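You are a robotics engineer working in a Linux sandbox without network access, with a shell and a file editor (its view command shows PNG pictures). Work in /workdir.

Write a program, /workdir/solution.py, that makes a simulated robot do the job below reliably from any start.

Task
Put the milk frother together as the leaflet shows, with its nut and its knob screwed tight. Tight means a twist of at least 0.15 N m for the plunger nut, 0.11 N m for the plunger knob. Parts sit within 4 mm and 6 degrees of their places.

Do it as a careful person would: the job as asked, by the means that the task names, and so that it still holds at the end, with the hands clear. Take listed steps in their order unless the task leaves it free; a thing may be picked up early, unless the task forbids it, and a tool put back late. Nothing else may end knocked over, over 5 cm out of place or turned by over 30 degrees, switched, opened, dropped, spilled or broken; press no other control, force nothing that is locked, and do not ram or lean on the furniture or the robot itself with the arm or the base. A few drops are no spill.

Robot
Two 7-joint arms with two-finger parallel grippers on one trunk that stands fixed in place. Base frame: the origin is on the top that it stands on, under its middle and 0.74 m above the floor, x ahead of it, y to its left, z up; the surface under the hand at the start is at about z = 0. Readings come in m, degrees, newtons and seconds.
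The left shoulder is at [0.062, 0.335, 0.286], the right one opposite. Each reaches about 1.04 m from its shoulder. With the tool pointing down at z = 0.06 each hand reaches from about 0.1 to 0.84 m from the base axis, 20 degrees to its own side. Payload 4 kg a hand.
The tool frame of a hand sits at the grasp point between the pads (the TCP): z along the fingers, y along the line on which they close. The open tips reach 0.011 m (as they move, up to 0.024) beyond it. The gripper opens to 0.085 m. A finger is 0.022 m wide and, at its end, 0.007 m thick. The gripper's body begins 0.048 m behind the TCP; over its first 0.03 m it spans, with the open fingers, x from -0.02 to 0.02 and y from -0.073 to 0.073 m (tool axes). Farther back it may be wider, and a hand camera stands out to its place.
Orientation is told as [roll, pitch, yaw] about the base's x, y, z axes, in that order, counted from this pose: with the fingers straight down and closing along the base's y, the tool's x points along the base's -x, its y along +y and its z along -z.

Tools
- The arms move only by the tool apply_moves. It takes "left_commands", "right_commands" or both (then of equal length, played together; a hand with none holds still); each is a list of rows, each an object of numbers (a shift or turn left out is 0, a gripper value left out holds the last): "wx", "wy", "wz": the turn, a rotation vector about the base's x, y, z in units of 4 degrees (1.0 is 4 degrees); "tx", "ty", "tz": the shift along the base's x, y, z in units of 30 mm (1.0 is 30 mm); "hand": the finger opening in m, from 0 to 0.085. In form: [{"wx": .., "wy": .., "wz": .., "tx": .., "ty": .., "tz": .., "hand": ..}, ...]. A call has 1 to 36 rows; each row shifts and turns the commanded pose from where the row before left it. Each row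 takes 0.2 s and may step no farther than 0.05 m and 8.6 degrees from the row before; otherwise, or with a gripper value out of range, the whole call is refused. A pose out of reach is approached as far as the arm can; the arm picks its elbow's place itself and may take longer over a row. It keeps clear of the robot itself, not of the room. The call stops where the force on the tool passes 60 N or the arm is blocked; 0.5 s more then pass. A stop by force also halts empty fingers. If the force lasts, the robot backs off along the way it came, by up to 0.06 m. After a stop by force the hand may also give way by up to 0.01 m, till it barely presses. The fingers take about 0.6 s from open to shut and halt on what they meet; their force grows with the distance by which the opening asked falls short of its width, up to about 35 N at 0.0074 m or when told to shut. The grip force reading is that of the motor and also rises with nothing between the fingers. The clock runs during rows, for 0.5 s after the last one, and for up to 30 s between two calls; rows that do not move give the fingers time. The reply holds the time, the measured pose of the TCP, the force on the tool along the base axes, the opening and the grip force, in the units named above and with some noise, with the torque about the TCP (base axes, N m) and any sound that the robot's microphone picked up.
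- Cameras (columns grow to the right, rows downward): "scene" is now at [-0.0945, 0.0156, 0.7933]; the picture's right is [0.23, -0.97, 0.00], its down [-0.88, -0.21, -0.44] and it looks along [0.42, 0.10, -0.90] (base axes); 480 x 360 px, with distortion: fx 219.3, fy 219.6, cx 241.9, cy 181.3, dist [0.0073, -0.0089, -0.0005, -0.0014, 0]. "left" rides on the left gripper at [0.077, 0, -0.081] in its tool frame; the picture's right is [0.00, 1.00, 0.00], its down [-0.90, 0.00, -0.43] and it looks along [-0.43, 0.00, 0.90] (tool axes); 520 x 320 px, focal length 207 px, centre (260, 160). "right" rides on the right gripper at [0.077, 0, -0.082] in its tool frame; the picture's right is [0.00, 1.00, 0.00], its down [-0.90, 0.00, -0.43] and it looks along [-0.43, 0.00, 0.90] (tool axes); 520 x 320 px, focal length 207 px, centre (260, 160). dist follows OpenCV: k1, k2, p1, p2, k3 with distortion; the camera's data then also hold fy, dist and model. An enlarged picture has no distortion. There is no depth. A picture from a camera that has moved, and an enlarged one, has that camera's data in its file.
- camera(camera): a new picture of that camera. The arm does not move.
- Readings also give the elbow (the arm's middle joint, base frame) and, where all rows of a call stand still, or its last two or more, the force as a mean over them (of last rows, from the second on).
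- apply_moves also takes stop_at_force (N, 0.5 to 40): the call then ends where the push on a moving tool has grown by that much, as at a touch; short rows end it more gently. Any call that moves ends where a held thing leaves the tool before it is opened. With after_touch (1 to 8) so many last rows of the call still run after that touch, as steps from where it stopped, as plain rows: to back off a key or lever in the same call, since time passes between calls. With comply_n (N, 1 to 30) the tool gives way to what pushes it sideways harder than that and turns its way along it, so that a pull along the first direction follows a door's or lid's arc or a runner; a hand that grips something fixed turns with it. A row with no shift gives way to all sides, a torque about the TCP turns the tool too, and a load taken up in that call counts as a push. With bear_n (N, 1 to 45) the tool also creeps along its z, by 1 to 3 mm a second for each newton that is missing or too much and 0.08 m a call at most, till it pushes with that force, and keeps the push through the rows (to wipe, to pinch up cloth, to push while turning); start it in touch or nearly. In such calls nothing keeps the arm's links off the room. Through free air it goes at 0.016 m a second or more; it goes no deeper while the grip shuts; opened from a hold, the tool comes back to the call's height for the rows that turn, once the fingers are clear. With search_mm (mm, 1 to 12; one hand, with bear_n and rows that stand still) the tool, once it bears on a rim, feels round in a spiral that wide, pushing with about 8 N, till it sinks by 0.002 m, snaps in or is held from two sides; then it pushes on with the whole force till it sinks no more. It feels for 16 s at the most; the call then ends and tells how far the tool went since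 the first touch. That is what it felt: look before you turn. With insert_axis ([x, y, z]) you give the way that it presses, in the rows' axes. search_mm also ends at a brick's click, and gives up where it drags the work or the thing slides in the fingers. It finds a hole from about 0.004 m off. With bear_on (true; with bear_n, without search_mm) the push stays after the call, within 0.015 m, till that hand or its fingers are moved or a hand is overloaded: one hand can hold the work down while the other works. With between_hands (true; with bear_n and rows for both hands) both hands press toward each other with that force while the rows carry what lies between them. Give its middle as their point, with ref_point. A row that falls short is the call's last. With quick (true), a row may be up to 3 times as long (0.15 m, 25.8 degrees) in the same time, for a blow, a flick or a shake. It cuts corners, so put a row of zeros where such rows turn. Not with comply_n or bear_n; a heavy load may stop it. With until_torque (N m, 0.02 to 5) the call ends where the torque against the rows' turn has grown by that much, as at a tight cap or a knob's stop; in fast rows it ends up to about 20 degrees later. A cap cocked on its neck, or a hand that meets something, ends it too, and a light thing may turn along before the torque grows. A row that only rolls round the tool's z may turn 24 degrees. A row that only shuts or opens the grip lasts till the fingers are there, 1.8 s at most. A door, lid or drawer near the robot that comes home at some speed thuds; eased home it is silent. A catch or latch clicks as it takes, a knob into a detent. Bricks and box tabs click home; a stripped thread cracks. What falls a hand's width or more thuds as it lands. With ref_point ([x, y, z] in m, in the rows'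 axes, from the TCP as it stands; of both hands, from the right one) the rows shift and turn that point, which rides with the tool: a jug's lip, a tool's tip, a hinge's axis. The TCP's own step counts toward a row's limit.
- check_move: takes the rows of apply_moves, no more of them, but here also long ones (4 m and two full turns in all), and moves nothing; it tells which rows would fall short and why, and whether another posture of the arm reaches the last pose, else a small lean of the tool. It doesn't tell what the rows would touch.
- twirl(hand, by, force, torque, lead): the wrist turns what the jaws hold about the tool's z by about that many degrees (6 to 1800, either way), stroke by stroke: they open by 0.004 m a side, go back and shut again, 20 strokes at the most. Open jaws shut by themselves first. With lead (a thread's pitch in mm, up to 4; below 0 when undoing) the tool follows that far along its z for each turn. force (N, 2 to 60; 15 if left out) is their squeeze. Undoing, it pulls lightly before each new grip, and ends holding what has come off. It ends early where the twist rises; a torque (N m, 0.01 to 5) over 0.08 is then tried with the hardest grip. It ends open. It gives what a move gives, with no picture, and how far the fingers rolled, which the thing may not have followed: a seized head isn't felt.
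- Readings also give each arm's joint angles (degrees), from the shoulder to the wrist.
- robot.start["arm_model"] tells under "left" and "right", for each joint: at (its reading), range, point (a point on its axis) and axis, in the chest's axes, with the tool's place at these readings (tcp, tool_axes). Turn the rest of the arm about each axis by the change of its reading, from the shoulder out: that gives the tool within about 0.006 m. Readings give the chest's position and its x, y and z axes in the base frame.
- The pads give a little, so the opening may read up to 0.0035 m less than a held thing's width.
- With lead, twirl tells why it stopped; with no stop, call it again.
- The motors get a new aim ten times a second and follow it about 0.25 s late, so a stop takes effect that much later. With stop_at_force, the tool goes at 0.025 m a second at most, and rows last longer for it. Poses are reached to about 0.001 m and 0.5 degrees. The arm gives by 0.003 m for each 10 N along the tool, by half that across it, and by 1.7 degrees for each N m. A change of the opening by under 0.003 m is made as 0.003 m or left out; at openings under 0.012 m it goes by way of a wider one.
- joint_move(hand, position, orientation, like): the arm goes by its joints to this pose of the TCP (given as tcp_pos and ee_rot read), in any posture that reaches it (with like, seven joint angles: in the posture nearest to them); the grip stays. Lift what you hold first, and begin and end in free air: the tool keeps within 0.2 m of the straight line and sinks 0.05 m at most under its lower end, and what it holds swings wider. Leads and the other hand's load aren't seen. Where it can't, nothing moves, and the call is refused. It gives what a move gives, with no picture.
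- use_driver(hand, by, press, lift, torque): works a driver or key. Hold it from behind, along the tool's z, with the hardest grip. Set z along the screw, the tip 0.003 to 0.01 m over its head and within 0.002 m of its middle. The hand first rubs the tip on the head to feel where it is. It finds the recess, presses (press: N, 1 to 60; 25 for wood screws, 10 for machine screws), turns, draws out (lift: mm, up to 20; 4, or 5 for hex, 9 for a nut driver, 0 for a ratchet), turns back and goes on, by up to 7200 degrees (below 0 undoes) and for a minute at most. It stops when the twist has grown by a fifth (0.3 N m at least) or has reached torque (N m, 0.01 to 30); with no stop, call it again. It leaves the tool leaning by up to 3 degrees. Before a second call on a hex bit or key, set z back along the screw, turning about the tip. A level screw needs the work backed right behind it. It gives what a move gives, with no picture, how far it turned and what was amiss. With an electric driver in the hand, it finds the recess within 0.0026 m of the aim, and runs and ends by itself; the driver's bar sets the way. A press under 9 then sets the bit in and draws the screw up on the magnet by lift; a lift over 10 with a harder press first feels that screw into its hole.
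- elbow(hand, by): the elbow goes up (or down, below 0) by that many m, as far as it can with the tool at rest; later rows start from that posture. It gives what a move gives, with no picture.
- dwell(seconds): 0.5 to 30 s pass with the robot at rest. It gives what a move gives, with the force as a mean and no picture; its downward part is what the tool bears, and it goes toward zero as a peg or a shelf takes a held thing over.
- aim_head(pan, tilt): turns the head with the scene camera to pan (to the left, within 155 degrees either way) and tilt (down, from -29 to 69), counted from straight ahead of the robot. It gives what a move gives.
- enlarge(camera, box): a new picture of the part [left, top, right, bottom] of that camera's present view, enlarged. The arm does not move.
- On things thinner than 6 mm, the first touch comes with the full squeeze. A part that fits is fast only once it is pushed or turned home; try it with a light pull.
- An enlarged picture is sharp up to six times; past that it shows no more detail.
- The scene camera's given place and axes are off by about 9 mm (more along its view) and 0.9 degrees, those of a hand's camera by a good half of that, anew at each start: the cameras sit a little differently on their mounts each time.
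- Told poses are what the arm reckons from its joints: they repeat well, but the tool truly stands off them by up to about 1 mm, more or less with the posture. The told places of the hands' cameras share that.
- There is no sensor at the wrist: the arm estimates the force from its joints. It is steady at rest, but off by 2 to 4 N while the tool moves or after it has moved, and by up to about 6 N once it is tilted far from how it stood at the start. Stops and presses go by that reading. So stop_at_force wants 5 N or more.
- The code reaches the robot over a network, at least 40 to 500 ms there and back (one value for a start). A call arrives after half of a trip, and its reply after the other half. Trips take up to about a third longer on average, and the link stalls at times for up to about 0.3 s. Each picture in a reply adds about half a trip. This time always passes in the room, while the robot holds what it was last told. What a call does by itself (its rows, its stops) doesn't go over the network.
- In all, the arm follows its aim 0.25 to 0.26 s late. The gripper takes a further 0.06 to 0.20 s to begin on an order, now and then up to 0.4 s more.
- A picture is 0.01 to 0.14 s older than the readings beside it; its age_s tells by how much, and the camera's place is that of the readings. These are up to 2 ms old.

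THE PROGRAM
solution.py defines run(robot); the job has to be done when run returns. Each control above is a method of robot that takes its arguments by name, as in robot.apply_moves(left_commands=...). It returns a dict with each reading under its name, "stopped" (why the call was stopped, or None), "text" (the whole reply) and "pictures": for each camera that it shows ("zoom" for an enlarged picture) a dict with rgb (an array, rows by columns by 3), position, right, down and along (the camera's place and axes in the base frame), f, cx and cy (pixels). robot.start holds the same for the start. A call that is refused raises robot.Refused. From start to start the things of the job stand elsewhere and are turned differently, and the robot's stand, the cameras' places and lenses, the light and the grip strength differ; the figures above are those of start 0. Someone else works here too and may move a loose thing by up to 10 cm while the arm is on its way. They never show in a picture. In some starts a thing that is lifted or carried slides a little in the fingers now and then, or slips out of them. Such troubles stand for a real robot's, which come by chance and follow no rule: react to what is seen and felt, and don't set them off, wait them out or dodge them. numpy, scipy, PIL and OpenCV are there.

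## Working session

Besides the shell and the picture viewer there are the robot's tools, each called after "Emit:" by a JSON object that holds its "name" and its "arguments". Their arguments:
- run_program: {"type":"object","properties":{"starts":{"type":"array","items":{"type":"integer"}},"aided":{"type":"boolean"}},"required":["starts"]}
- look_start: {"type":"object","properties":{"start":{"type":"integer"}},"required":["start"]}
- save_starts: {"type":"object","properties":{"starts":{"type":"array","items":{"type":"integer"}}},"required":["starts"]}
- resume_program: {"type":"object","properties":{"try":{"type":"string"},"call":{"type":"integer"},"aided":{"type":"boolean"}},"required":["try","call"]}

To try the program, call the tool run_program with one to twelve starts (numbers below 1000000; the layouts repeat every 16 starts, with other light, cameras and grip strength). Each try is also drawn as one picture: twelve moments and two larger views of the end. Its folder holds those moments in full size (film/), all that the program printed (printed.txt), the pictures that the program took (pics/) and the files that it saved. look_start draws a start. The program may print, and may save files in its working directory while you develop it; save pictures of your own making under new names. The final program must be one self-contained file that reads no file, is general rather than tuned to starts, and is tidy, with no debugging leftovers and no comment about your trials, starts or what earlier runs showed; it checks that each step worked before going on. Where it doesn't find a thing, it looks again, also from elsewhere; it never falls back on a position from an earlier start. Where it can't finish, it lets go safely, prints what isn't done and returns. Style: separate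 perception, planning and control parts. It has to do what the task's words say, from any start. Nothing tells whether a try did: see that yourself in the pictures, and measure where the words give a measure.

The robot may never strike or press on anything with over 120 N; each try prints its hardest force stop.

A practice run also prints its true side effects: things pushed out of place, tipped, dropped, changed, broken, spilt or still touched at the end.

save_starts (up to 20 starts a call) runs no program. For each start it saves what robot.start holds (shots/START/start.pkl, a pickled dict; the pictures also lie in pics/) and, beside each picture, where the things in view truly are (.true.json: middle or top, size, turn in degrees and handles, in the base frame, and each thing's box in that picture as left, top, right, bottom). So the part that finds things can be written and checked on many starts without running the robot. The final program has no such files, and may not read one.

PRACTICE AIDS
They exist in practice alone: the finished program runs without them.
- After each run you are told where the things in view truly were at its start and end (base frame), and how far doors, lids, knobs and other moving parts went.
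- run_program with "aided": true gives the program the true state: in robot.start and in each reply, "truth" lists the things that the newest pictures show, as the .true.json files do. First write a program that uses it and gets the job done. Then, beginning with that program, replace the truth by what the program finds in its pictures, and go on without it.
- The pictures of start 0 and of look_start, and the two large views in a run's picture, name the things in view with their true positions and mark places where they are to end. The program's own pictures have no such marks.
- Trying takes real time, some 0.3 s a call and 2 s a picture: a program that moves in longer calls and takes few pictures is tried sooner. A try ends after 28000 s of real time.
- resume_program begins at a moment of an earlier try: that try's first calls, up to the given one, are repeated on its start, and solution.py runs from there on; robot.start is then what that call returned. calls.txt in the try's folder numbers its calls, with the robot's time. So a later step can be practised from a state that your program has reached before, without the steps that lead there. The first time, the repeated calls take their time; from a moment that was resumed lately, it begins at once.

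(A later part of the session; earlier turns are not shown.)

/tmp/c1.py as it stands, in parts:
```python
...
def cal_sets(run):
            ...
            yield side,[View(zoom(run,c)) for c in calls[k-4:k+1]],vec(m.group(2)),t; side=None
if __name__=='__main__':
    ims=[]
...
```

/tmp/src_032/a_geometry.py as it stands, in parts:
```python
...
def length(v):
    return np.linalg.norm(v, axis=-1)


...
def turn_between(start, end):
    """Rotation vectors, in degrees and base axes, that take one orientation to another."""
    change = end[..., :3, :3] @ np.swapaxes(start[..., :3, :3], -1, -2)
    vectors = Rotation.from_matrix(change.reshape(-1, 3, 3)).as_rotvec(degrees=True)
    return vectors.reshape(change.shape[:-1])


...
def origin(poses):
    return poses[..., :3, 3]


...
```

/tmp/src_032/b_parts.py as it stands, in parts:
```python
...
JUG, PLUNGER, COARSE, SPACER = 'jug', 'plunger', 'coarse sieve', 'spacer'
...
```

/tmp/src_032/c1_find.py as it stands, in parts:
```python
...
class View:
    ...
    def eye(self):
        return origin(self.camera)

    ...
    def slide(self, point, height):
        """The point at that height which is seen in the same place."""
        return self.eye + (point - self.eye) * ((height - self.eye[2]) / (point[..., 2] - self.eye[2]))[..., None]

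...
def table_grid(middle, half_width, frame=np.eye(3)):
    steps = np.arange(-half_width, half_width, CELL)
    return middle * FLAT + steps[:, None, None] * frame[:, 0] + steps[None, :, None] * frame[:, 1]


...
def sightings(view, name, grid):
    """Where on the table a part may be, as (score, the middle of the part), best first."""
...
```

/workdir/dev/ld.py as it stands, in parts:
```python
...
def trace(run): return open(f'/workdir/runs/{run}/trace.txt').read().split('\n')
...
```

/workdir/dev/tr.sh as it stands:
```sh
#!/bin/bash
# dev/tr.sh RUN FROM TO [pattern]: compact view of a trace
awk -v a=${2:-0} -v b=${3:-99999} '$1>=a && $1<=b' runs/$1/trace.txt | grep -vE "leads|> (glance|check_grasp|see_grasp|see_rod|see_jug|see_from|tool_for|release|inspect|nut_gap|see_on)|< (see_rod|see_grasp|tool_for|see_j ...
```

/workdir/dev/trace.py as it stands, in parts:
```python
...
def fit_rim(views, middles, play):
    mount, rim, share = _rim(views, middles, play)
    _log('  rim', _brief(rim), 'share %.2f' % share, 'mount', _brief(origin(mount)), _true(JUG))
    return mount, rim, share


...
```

View /workdir/dev/m.png

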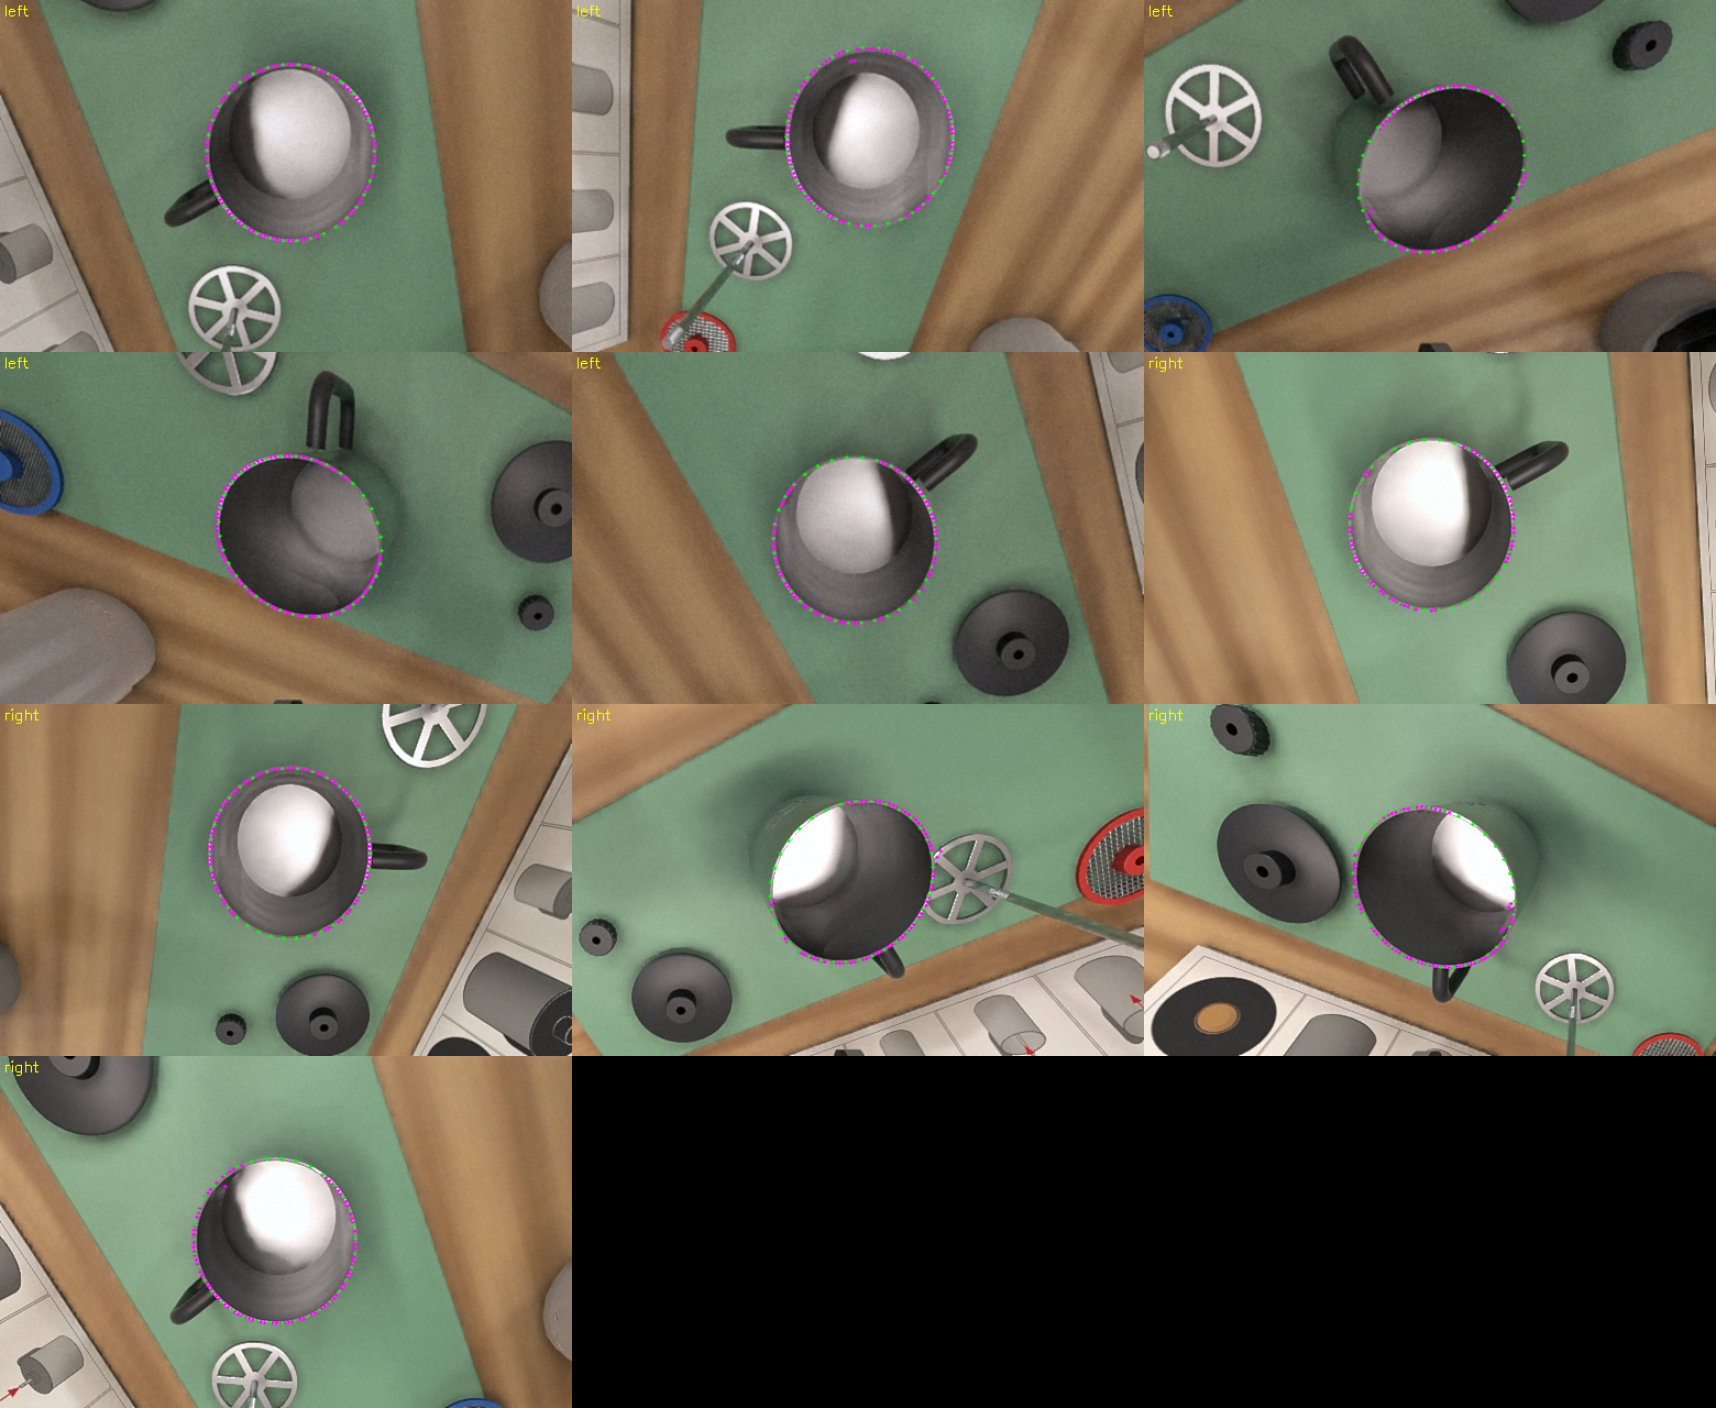

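```bash
cd /workdir; W=210 dev/tr.sh 032_start70 104 125 | grep -vE "> |< "; echo; W=210 dev/tr.sh 032_start70 200 222 | grep -vE "> |< "; echo;  W=210 dev/tr.sh 032_start70 492 508 | grep -vE "> |< "
```

```text
 104 192.3  grip left 0 | at [234.4 469.6 27.6] tilt 150.3 open 0.0168 grip 39.5 F [-0.2 1.5 0.1] Tz -0.16 q [-74 40 -4 136 -41 31 -10]
 105 196.4 * truth sieve spacer [0.214, 0.504, 0.218] -39.0 [0.018, 0.018, 0.011]
 105 196.4  go left [213.6 506.6 240] tilt 150.0 | at [213.7 507.1 240.7] tilt 149.8 open 0.0168 grip 40.3 F [-0.3 2.1 -1.1] Tz -0.22 q [-70 10 7 118 -22 76 -32]
 106 196.4 held spacer [216.1 505.9 214.1] tilt 0.9 in tool [11.4 1.2 24.1] tilt 150.3 moved [-1.4 3.8 1] score 0.63 truth centre [0.214, 0.504, 0.218] yaw -39.0
 106 196.4 start fit the spacer Plan(left 4 [1 2 0 119 -21 82 -39])
 107 202.1 * truth sieve spacer [0.235, 0.213, 0.254] -114.0 [0.018, 0.018, 0.011]
 107 202.1  swing left [237.4 214.4 277.1] tilt 150.3 | at [237.2 214 277.2] tilt 150.2 open 0.0168 grip 39.6 F [2.2 2.8 -1.9] Tz 0.16 q [-9 3 -10 118 -21 81 -40]
 108 202.1 rim [251.6 167 115] share 0.37 mount [0 -0 0] truth centre [0.271, 0.176, 0.063] yaw -77.0
 109 202.1 standing rod end [250.8 165.8 14] moved [-0.8 -1.2 -0] score 0.69 truth centre [0.251, 0.17, 0.089] yaw -150.0
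 110 202.1 held spacer [237 211.3 250.6] tilt 0.1 in tool [11.4 1.9 24.2] tilt 150.3 moved [0.4 -0.5 -0] score 0.74 truth centre [0.235, 0.213, 0.254] yaw -114.0
 111 206.4 * truth sieve spacer [0.249, 0.167, 0.171] -114.0 [0.018, 0.018, 0.011]
 113 208.8  go left [251.1 168.5 193.6] tilt 150.3 | at [251.2 168.8 194.4] tilt 150.5 open 0.0168 grip 40.5 F [2 2.2 -0.5] Tz 0.02 q [-2 14 -14 125 -24 62 -42]
 114 210.4 * truth sieve spacer [0.249, 0.167, 0.169] -114.0 [0.018, 0.018, 0.011]
 114 210.4 ! stopped: row 4 force | z 0.1919 F [2.4, 2.7, 0.1] []
 115 212.1 * truth sieve spacer [0.234, 0.214, 0.254] -114.0 [0.018, 0.018, 0.011]
 115 212.1  go left [237.2 214 277.2] tilt 150.2 | at [236.8 214.4 276.9] tilt 150.2 open 0.0168 grip 39.9 F [2 1.8 -3] Tz -0.05 q [-8 3 -10 118 -21 82 -40]
 116 212.1 standing rod end [250.8 165.9 14] moved [-0.8 -1.2 -0] score 0.69 truth centre [0.251, 0.17, 0.089] yaw -150.0
 117 212.1 held spacer [236.5 211.7 250.6] tilt 0.2 in tool [11.2 1.9 23.8] tilt 150.3 moved [0 -0.1 0.4] score 0.74 truth centre [0.234, 0.213, 0.254] yaw -114.0
 118 216.1 * truth sieve spacer [0.248, 0.167, 0.171] -114.0 [0.018, 0.018, 0.011]
 120 218.5 * truth sieve spacer [0.248, 0.167, 0.17] -114.0 [0.018, 0.018, 0.011]
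 120 218.5  go left [251 168.6 193.3] tilt 150.3 | at [250.8 168.9 192.7] tilt 150.1 open 0.0168 grip 39.3 F [-0.1 1.9 -1.4] Tz 0.01 q [-2 14 -14 125 -24 61 -42]
 121 219.9 ! stopped: row 3 force | z 0.1919 F [0.1, 2.2, -1.0] []
 122 221.6 * truth sieve spacer [0.234, 0.213, 0.254] -114.0 [0.018, 0.018, 0.011]
 122 221.6  go left [237.2 214 277.2] tilt 150.2 | at [236.7 213.8 277] tilt 150.3 open 0.0168 grip 40.0 F [1.6 2.4 -2.9] Tz -0.03 q [-8 2 -10 118 -21 81 -40]
 123 221.6 standing rod end [250.6 165.7 14] moved [-1 -1.3 -0] score 0.68 truth centre [0.251, 0.17, 0.089] yaw -150.0
 124 221.6 held spacer [236.5 211 250.4] tilt 0.1 in tool [11.4 1.9 24.2] tilt 150.3 moved [-0 -0 -0.3] score 0.74 truth centre [0.234, 0.213, 0.254] yaw -114.0
 125 225.5 * truth sieve spacer [0.25, 0.166, 0.172] -114.0 [0.018, 0.018, 0.011]

 200 351.6  swing right [291.3 -54.3 360] tilt 180.0 | at [291.2 -54.4 359.9] tilt 179.9 open 0.0296 grip 0.0 F [1.2 1.8 -0.2] Tz 0.02 q [52 6 3 90 -0 84 11]
 200 351.6 start fit the fine sieve Plan(left 2 [6 8 0 112 -17 85 -30])
 201 354.0 * truth fine sieve [0.25, 0.218, 0.251] -14.0 [0.068, 0.068, 0.011]
 201 354.0  swing left [254 219 276.7] tilt 149.9 | at [254.2 219.1 277] tilt 149.9 open 0.0200 grip 39.8 F [1.2 2.3 -1.2] Tz 0.23 q [4 8 -2 112 -17 85 -30]
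 202 354.0 rim [250.7 167.9 115] share 0.43 mount [-0 -0 0] truth centre [0.271, 0.176, 0.063] yaw -77.0
 203 354.0 standing rod end [250.3 167.3 14] moved [-0.4 -0.6 0] score 0.69 truth centre [0.251, 0.172, 0.089] yaw -150.0
 204 354.0 held fine sieve [250.1 214.6 246.2] tilt 0.1 in tool [10.4 1.7 29.5] tilt 149.9 moved [-0 0.1 0.2] score 0.64 truth centre [0.25, 0.218, 0.251] yaw -14.0
 205 358.3 * truth fine sieve [0.25, 0.17, 0.171] -14.0 [0.068, 0.068, 0.011]
 207 360.6  go left [254.4 171.7 197.8] tilt 149.9 | at [254.4 171.8 198.1] tilt 150.0 open 0.0200 grip 40.3 F [-0.6 1.2 -0.9] Tz 0.21 q [10 16 -5 119 -21 68 -33]
 208 362.3 * truth fine sieve [0.25, 0.17, 0.169] -14.0 [0.068, 0.068, 0.011]
 208 362.3 ! stopped: row 5 force | z 0.1955 F [0.1, 1.6, -2.2] []
 209 364.0 * truth fine sieve [0.25, 0.218, 0.251] -14.0 [0.068, 0.068, 0.011]
 209 364.0  go left [254.2 219.1 277] tilt 149.9 | at [254 219.3 277.7] tilt 149.7 open 0.0200 grip 39.3 F [-0.2 0.3 -0.3] Tz 0.02 q [4 8 -2 112 -17 86 -30]
 210 364.0 standing rod end [250.1 167.3 14] moved [-0.6 -0.6 0] score 0.68 truth centre [0.251, 0.172, 0.089] yaw -150.0
 211 364.0 held fine sieve [250 214.4 246.9] tilt 0.3 in tool [10.4 2.1 29.6] tilt 149.9 moved [0.1 -0.3 -0] score 0.63 truth centre [0.25, 0.218, 0.251] yaw -14.0
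 212 367.9 * truth fine sieve [0.25, 0.17, 0.171] -14.0 [0.068, 0.068, 0.011]
 214 370.2  go left [254.1 172 197.8] tilt 149.9 | at [254.1 172.1 198.1] tilt 150.2 open 0.0200 grip 39.6 F [0.4 1.5 0] Tz 0.1 q [10 16 -5 119 -20 68 -33]
 215 371.9 * truth fine sieve [0.249, 0.17, 0.169] -14.0 [0.068, 0.068, 0.011]
 215 371.9 ! stopped: row 5 force | z 0.1956 F [0.7, 2.7, 0.2] []
 216 373.7 * truth fine sieve [0.249, 0.218, 0.25] -14.0 [0.068, 0.068, 0.011]
 216 373.7  go left [254.2 219.1 277] tilt 149.9 | at [253.8 219.7 276.4] tilt 149.7 open 0.0200 grip 40.0 F [1.3 1.9 -1.3] Tz 0.13 q [4 8 -2 112 -17 85 -30]
 217 373.7 standing rod end [250.2 167.5 14] moved [-0.5 -0.4 0] score 0.68 truth centre [0.251, 0.172, 0.089] yaw -150.0
 218 373.7 held fine sieve [249.7 215 246.2] tilt 0.2 in tool [10.1 1.9 29.1] tilt 149.9 moved [-0.1 0.1 0.6] score 0.63 truth centre [0.249, 0.218, 0.251] yaw -14.0
 219 377.5 * truth fine sieve [0.251, 0.17, 0.172] -14.0 [0.068, 0.068, 0.011]
 221 379.7  go left [255.4 172.1 197.2] tilt 149.9 | at [255.1 172.1 197.2] tilt 149.9 open 0.0200 grip 39.7 F [0.4 0.8 -0.7] Tz 0.15 q [10 17 -5 119 -20 68 -33]
 222 382.3 * truth fine sieve [0.251, 0.171, 0.159] -14.0 [0.068, 0.068, 0.011]

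 492 893.3 * truth plunger knob [0.196, -0.094, 0.013] -96.0 [0.03, 0.03, 0.026]
 492 893.3  grip left 0 | at [195.8 -94.6 28.7] tilt 179.9 open 0.0293 grip 40.1 F [0.1 2.5 -1.6] Tz -0.07 q [70 41 -2 106 3 32 -150]
 493 897.2 * truth plunger knob [0.196, -0.091, 0.225] -95.0 [0.03, 0.03, 0.026]
 493 897.2  go left [195.2 -93.6 240] tilt 180.0 | at [194.5 -92.7 239.8] tilt 179.6 open 0.0293 grip 40.3 F [-0.8 1.6 -1] Tz 0.02 q [69 22 -4 92 2 67 -149]
 494 897.2 held knob [196.3 -92 210.5] tilt 0.5 in tool [1 1.7 29.3] tilt 179.9 moved [2.5 -0.6 -0.7] score 0.61 truth centre [0.196, -0.091, 0.224] yaw -95.0
 494 897.2 start fit the knob Plan(left 9 [30 -11 0 123 -0 69 0])
 495 907.3 * truth plunger knob [0.246, 0.222, 0.259] 159.0 [0.03, 0.03, 0.026]
 495 907.3  swing left [242.5 223.2 274] tilt 179.9 | at [242.2 223.4 274] tilt 179.6 open 0.0293 grip 39.7 F [-0.1 0.9 -3] Tz -0.09 q [30 -11 0 122 -0 69 0]
 496 912.0 * truth plunger knob [0.242, 0.226, 0.258] -39.0 [0.03, 0.03, 0.026]
 496 912.0  spin left 0 | at [242.4 223.7 273.7] tilt 179.5 open 0.0293 grip 39.6 F [-1 1.7 0.1] Tz -0.21 q [1 -12 -23 122 -5 68 -153]
 497 915.0 * truth plunger knob [0.245, 0.12, 0.259] -38.0 [0.03, 0.03, 0.026]
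 497 915.0  go left [245.4 118.6 274] tilt 179.5 | at [245.4 117.7 274.5] tilt 179.9 open 0.0293 grip 39.6 F [-0.4 2 0.7] Tz -0.04 q [-52 -3 -95 112 -3 67 -174]
 498 915.0 standing lid [249.3 171.3 107] moved [-3.2 0.3 -0] score 0.70 truth centre [0.251, 0.172, 0.121] yaw -61.0
 499 915.0 standing rod end [250 171.1 14] moved [0.7 -0.3 -0] score 0.66 truth centre [0.252, 0.171, 0.089] yaw 146.0
 500 915.0 held knob [244.9 120.1 245.5] tilt 0.2 in tool [2.1 1.3 29] tilt 179.9 moved [-1 0.6 0.4] score 0.65 truth centre [0.245, 0.12, 0.259] yaw -39.0
 501 919.5 * truth plunger knob [0.249, 0.171, 0.18] -39.0 [0.03, 0.03, 0.026]
 503 921.9  go left [250.4 168.6 196] tilt 179.9 | at [250.7 168.6 196.3] tilt 179.8 open 0.0293 grip 40.0 F [-1.2 0.6 -1.1] Tz 0.0 q [-68 -11 -95 127 -14 52 -150]
 504 923.6 * truth plunger knob [0.25, 0.17, 0.177] -38.0 [0.03, 0.03, 0.026]
 504 923.6 ! stopped: row 5 force | z 0.1924 F [-0.9, 1.4, 0.1] []
 505 925.4 * truth plunger knob [0.243, 0.12, 0.259] -38.0 [0.03, 0.03, 0.026]
 505 925.4  go left [245.4 117.7 274.5] tilt 179.9 | at [244.6 117.6 274.2] tilt 179.8 open 0.0293 grip 40.2 F [-0.3 1.5 -0.8] Tz 0.03 q [-52 -17 -80 112 -18 72 -154]
 506 925.4 standing rod end [251.1 170.1 14] moved [1.7 -1.3 0] score 0.65 truth centre [0.252, 0.171, 0.089] yaw 146.0
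 507 925.4 held knob [244 120.1 245.2] tilt 0.4 in tool [2.2 1.2 29] tilt 179.9 moved [-0.1 -0 -0.1] score 0.70 truth centre [0.243, 0.12, 0.259] yaw -38.0
 508 929.1 * truth plunger knob [0.25, 0.171, 0.181] -38.0 [0.03, 0.03, 0.026]
```

```bash
cd /workdir; cat > /tmp/c2.py <<'E'
exec(open('/tmp/c1.py').read().split("if __name__")[0])
for run in sorted(f.split('/')[-2] for f in glob.glob('/workdir/runs/03[12]*/trace.txt')):
    out=[]
    for side,views,rim,t in cal_sets(run):
        mids=[([v.slide(s,rim[2]) for _,s in sightings(v,JUG,table_grid(rim,.07))]+[rim])[0] for v in views]
        m,c,sh=fit_rim(views,mids,np.repeat([5,.6],3))
        res=[]
        for v,mid in zip(views,mids):
            v.camera=v.camera@m; res.append(length(fit_rim([v],[c],np.full(6,.001))[1]-c)*1e3)
        out.append('%s m %s r %s err %s sh %.2f res %s'%(side[0],(origin(m)*1e3).round(1),turn_between(np.eye(4),m).round(2),((c-t)[:2]*1e3).round(1),sh,np.round(max(res),2)))
    print(run[4:],' | '.join(out),flush=True)
E
python /tmp/c2.py
```

```text
start65 l m [ 9.1 -1.1 -5.1] r [ 0.23  0.32 -0.1 ] err [-0.2  0.2] sh 0.65 res 0.28 | r m [-4.7  5.6 11.4] r [ 0.23 -0.28  0.3 ] err [ 1.3 -1. ] sh 0.59 res 0.18
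start68 l m [ 3.3 -0.  -8.3] r [ 0.2  -0.08 -0.35] err [1.1 0.6] sh 0.78 res 0.16 | r m [-1.8 -8.9  5.5] r [ 0.35 -0.16  0.1 ] err [-1.3  0.4] sh 0.76 res 0.23
start73 l m [8.  2.2 2.1] r [ 0.07  0.38 -0.44] err [-0.8 -0.5] sh 0.55 res 0.36 | r m [ 5.6 -0.  -5.1] r [ 0.29 -0.12 -0.03] err [0.6 0.2] sh 0.60 res 0.1
start74 l m [-1.6  0.9  1.3] r [ 0.58 -0.49 -0.21] err [-1.1 -0.8] sh 0.59 res 0.22 | r m [0.5 2.5 5.7] r [ 0.04 -0.39 -0.14] err [0.7 0.4] sh 0.78 res 0.11
start76 l m [ 1.9 -5.8  5.8] r [-0.17 -0.6   0.14] err [-1.   1.1] sh 0.37 res 0.73 | r m [-0.3  3.1 -4.7] r [ 0.35  0.23 -0.05] err [-0.7 -0.1] sh 0.45 res 0.3
start77 l m [-2.4 -0.2 -5.1] r [ 0.09 -0.4   0.15] err [0.  0.2] sh 0.73 res 0.34 | r m [-5.9 -1.1  1.1] r [-0.19 -0.1  -0.07] err [ 0.8 -1. ] sh 0.82 res 0.15
start32 l m [-2.7 -1.   1.9] r [ 0.24 -0.15  0.69] err [-1.2  1. ] sh 0.56 res 0.5 | r m [ 2.6 -2.6  1.4] r [ 0.2  -0.05 -0.13] err [-0.2 -1. ] sh 0.72 res 0.11
start44 l m [-1.6  2.  -7.8] r [ 0.27 -0.95  0.22] err [-0.6  0.9] sh 0.60 res 0.29 | r m [ 2.9  3.3 -4. ] r [ 0.32  0.16 -0.01] err [-0.4 -0.1] sh 0.67 res 0.23
start48 l m [ 6.8 -2.3 -6.6] r [0.03 0.17 0.07] err [ 0.2 -1. ] sh 0.38 res 0.58 | r m [-3.   2.   3.4] r [ 0.01 -0.17 -0.47] err [-1.1  0.1] sh 0.37 res 0.63
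start56 l m [  1.7  -3.9 -12.4] r [-0.1  -0.01 -0.39] err [-0.5 -0.7] sh 0.52 res 0.37 | r m [ 0.6  1.1 -5.8] r [ 0.57 -0.26  0.27] err [-1.  -0.2] sh 0.28 res 0.87
start58 l m [ 2.4 -0.2 -6.2] r [-0.07 -0.2   0.43] err [-0.6  0.4] sh 0.44 res 0.41 | r m [-5.7  4.3 14.1] r [0.27 0.41 0.38] err [-0.7 -1.8] sh 0.57 res 0.1
start61 l m [3.7 2.  1.1] r [0.28 0.04 0.12] err [-0.   0.4] sh 0.54 res 0.45 | r m [ 2.5 -1.1 -0.2] r [ 0.11 -0.15  0.4 ] err [ 0.  -1.6] sh 0.65 res 0.18
start66 l m [ 1.   2.5 -5.6] r [-0.02 -0.54 -0.72] err [-1.3 -0.5] sh 0.56 res 0.09 | r m [0.1 5.1 3.4] r [ 0.09  0.23 -0.48] err [ 0.4 -0.5] sh 0.55 res 0.17
start67 l m [-2.1  2.2 -5. ] r [-0.1  -0.29 -0.41] err [-0.7  1.4] sh 0.65 res 0.19 | r m [ 2.8 -1.8  0.1] r [-0.03 -0.53  0.31] err [0.2 0. ] sh 0.72 res 0.15
start69 l m [-0.6 -0.7 -0.5] r [ 0.58 -0.18  0.15] err [ 0.3 -0.7] sh 0.62 res 0.31 | r m [-0.   1.7 -7.9] r [-0.74  0.04  0.25] err [-0.8  0.3] sh 0.66 res 0.24
start70 l m [ 1.2  0.7 -6.8] r [-0.32  0.03 -0.04] err [-3.3 -1.6] sh 0.35 res 0.75 | r m [ 3.6  0.4 -9.5] r [ 0.18 -0.19  0.01] err [ 0.6 -0. ] sh 0.46 res 0.32
start76 l m [ 2.  -5.1  6. ] r [ 0.04 -0.67  0.18] err [-1.  1.] sh 0.40 res 0.46 | r m [-0.8  3.8 -4.4] r [0.5  0.31 0.02] err [-0.5 -0.2] sh 0.42 res 0.3
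start84 l m [ 1.   4.9 -4.5] r [ 0.59 -0.86 -0.26] err [-0.2  0.2] sh 0.20 res 0.3 | r m [ 1.2 -2.9  7.5] r [ 0.25 -0.17 -0.39] err [-1.2 -0.7] sh 0.56 res 0.27
```

```bash
cd /workdir; for k in 70 56 48 66; do echo == $k; W=170 dev/tr.sh 032_start$k 8 34 ' go ' | sed -E 's/.*go (left|right) (\[[^]]*\]).*at (\[[^]]*\]) tilt ([0-9.]+).* q /\1 \2 \3 \4 /'; done; W=200 dev/tr.sh 032_start70 222 235 | grep -vE "> |< "
```

```text
== 70
left [264.4 215.6 300] [264.1 215.8 299.6] 179.9 [28 -9 -1 116 -0 73 76]
left [238.5 235 215] [238.2 235.2 214.8] 179.7 [23 -8 -4 132 -1 55 49]
left [247.3 257.3 215] [247.7 257.7 215] 179.9 [14 -8 -6 132 -1 55 6]
left [247.3 96.7 215] [246.6 96.2 215.1] 179.9 [35 6 -18 119 2 55 -79]
left [237.1 140.7 270] [237.5 140.9 270.3] 179.8 [32 -4 -14 117 -1 66 -110]
right [238.9 131.5 300] [238.8 131.8 300.2] 179.9 [68 26 -1 74 1 80 6]
right [264.7 112.1 215] [264.8 111.2 214.2] 179.7 [60 29 -8 86 4 66 36]
right [255.9 89.7 215] [255.8 89.4 215.5] 179.8 [50 27 -21 91 11 64 80]
right [255.9 250.4 215] [255.9 250.7 214.4] 179.7 [60 49 -29 53 22 82 122]
right [266.1 206.3 270] [266.1 205.6 269.9] 179.9 [52 44 -40 57 26 87 161]
== 56
left [358.4 180.2 300] [358.9 179.5 299.7] 179.7 [29 5 2 103 -0 72 124]
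left [356.4 168.2 300] [355.6 168.8 299.8] 179.7 [30 5 2 102 -0 73 122]
left [351.8 200.2 215] [352.3 199.5 215] 179.9 [28 8 5 116 -1 56 97]
left [373.9 209.7 215] [374 209.9 215.7] 179.9 [30 10 11 114 -2 56 52]
left [260.3 96.1 215] [260.4 96.2 214.4] 179.6 [60 7 12 118 -2 56 -27]
left [284.2 134.5 270] [284.6 133.9 270.6] 179.7 [58 1 17 113 -0 66 -61]
== 48
left [280.1 248.8 300] [279.8 248.2 300] 179.9 [45 -10 21 117 4 73 4]
left [254.7 228.8 215] [254 229.3 215.6] 179.7 [42 -6 14 130 2 55 -29]
left [235.4 243.2 215] [235.8 243.6 214.6] 179.7 [35 -9 8 134 2 55 -78]
left [390.6 201.6 215] [390.3 201.1 215] 179.8 [34 13 16 111 -4 57 -117]
left [345.4 203.1 270] [345.7 203.1 270.2] 179.7 [41 3 18 111 -1 66 -162]
right [277.1 208.1 300] [277.3 207.9 299.9] 179.7 [68 39 0 52 -1 89 -53]
right [273.3 176 215] [272.8 176.2 215.3] 179.7 [64 37 -7 71 4 72 -25]
right [249.5 172.5 215] [250 171.8 215.2] 179.8 [58 36 -19 75 12 71 17]
right [388.7 252.9 215] [389.2 253.7 214.9] 179.9 [55 60 -26 29 22 94 78]
== 66
left [262.2 193.8 300] [262.4 193.9 299.8] 179.9 [32 -8 -2 115 -0 73 12]
left [232.5 181 215] [232.1 180.7 215] 179.4 [31 -3 -9 128 -0 55 -25]
left [217.6 199.9 215] [217.7 200.3 215] 179.6 [26 -8 -12 132 -2 55 -72]
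left [356.7 119.6 215] [357.6 119.3 214.9] 179.8 [28 14 -9 109 2 58 -122]
left [313.4 132.7 270] [312.4 132.7 270.5] 179.8 [33 4 -5 109 1 66 -164]
right [273.2 133.3 300] [273 132.2 300.1] 179.6 [65 28 -0 71 -0 81 -5]
right [293.2 107.9 215] [292.8 108.7 215] 179.7 [58 30 -7 84 4 66 25]
right [278.8 88.6 215] [279.2 88.1 215] 179.9 [49 28 -20 89 11 65 68]
right [320.4 243.8 215] [320.2 243.7 214.6] 179.9 [55 52 -29 47 23 86 114]
right [318.9 198.6 270] [318.2 198.6 270.2] 179.7 [49 46 -39 53 27 89 151]
 222 382.3 * truth fine sieve [0.251, 0.171, 0.159] -14.0 [0.068, 0.068, 0.011]
 223 384.6 * truth fine sieve [0.251, 0.17, 0.124] -14.0 [0.068, 0.068, 0.011]
 224 385.8 * truth fine sieve [0.25, 0.17, 0.126] -14.0 [0.068, 0.068, 0.011]
 225 387.8 * truth fine sieve [0.25, 0.171, 0.117] -14.0 [0.068, 0.068, 0.011]
 225 387.8 ! stopped: row 6 force | z 0.1432 F [-1.4, 1.8, -2.4] []
 226 389.1 * truth plunger [0.25, 0.17, 0.097] -150.0 [0.066, 0.066, 0.15]
 226 389.1 * truth coarse sieve [0.25, 0.171, 0.032] -15.0 [0.068, 0.068, 0.011]
 226 389.1 * truth fine sieve [0.25, 0.169, 0.125] -14.0 [0.068, 0.068, 0.011]
 226 389.1 * truth sieve spacer [0.25, 0.171, 0.043] -146.0 [0.018, 0.018, 0.011]
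 227 391.1 * truth plunger [0.25, 0.17, 0.09] -149.0 [0.066, 0.066, 0.15]
 227 391.1 * truth coarse sieve [0.251, 0.17, 0.025] -14.0 [0.068, 0.068, 0.011]
 227 391.1 * truth fine sieve [0.25, 0.169, 0.119] -14.0 [0.068, 0.068, 0.011]
 227 391.1 * truth sieve spacer [0.25, 0.17, 0.036] -144.0 [0.018, 0.018, 0.011]
 227 391.1 ! stopped: row 6 force | z 0.1444 F [1.3, 1.9, -0.3] []
 228 392.4 * truth plunger [0.25, 0.17, 0.089] -146.0 [0.066, 0.066, 0.15]
 228 392.4 * truth coarse sieve [0.251, 0.17, 0.024] -11.0 [0.068, 0.068, 0.011]
 228 392.4 * truth fine sieve [0.25, 0.17, 0.126] -14.0 [0.068, 0.068, 0.011]
 228 392.4 * truth sieve spacer [0.25, 0.17, 0.035] -142.0 [0.018, 0.018, 0.011]
 229 394.7 * truth fine sieve [0.252, 0.17, 0.116] -14.0 [0.068, 0.068, 0.011]
 229 394.7 ! stopped: row 7 force | z 0.1420 F [3.1, 4.4, -1.3] []
 230 396.0 * truth plunger [0.249, 0.17, 0.099] -143.0 [0.066, 0.066, 0.15]
 230 396.0 * truth coarse sieve [0.251, 0.17, 0.033] -8.0 [0.068, 0.068, 0.011]
 230 396.0 * truth fine sieve [0.248, 0.17, 0.126] -14.0 [0.068, 0.068, 0.011]
 230 396.0 * truth sieve spacer [0.25, 0.17, 0.044] -139.0 [0.018, 0.018, 0.011]
 231 398.1 * truth plunger [0.249, 0.17, 0.09] -142.0 [0.066, 0.066, 0.15]
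 231 398.1 * truth coarse sieve [0.25, 0.171, 0.025] -7.0 [0.068, 0.068, 0.011]
 231 398.1 * truth fine sieve [0.249, 0.17, 0.117] -14.0 [0.068, 0.068, 0.011]
 231 398.1 * truth sieve spacer [0.25, 0.171, 0.036] -137.0 [0.018, 0.018, 0.011]
 231 398.1 ! stopped: row 7 force | z 0.1431 F [0.9, 2.8, -1.1] []
 232 399.4 * truth plunger [0.25, 0.17, 0.099] -142.0 [0.066, 0.066, 0.15]
 232 399.4 * truth coarse sieve [0.25, 0.17, 0.033] -7.0 [0.068, 0.068, 0.011]
 232 399.4 * truth fine sieve [0.25, 0.17, 0.126] -14.0 [0.068, 0.068, 0.011]
 232 399.4 * truth sieve spacer [0.25, 0.17, 0.044] -137.0 [0.018, 0.018, 0.011]
 233 401.6 * truth plunger [0.25, 0.171, 0.09] -141.0 [0.066, 0.066, 0.15]
 233 401.6 * truth coarse sieve [0.25, 0.171, 0.025] -7.0 [0.068, 0.068, 0.011]
 233 401.6 * truth fine sieve [0.25, 0.171, 0.117] -14.0 [0.068, 0.068, 0.011]
 233 401.6 * truth sieve spacer [0.25, 0.171, 0.036] -137.0 [0.018, 0.018, 0.011]
 233 401.6 ! stopped: row 7 force | z 0.1434 F [1.8, 1.5, -2.6] []
 234 403.0 * truth plunger [0.25, 0.169, 0.097] -142.0 [0.066, 0.066, 0.15]
 234 403.0 * truth coarse sieve [0.25, 0.17, 0.032] -7.0 [0.068, 0.068, 0.011]
 234 403.0 * truth fine sieve [0.249, 0.169, 0.125] -14.0 [0.068, 0.068, 0.011]
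 234 403.0 * truth sieve spacer [0.25, 0.17, 0.043] -138.0 [0.018, 0.018, 0.011]
 235 404.9 * truth plunger [0.25, 0.169, 0.091] -142.0 [0.066, 0.066, 0.15]
 235 404.9 * truth coarse sieve [0.25, 0.17, 0.026] -7.0 [0.068, 0.068, 0.011]
 235 404.9 * truth fine sieve [0.249, 0.169, 0.119] -14.0 [0.068, 0.068, 0.011]
 235 404.9 * truth sieve spacer [0.25, 0.17, 0.037] -138.0 [0.018, 0.018, 0.011]
 235 404.9 ! stopped: row 6 force | z 0.1446 F [2.2, 1.4, -3.6] []
 235 404.9 TROUBLE the fine sieve does not go into the jug
 235 404.9 TROUBLE the fine sieve does not go into the jug
```

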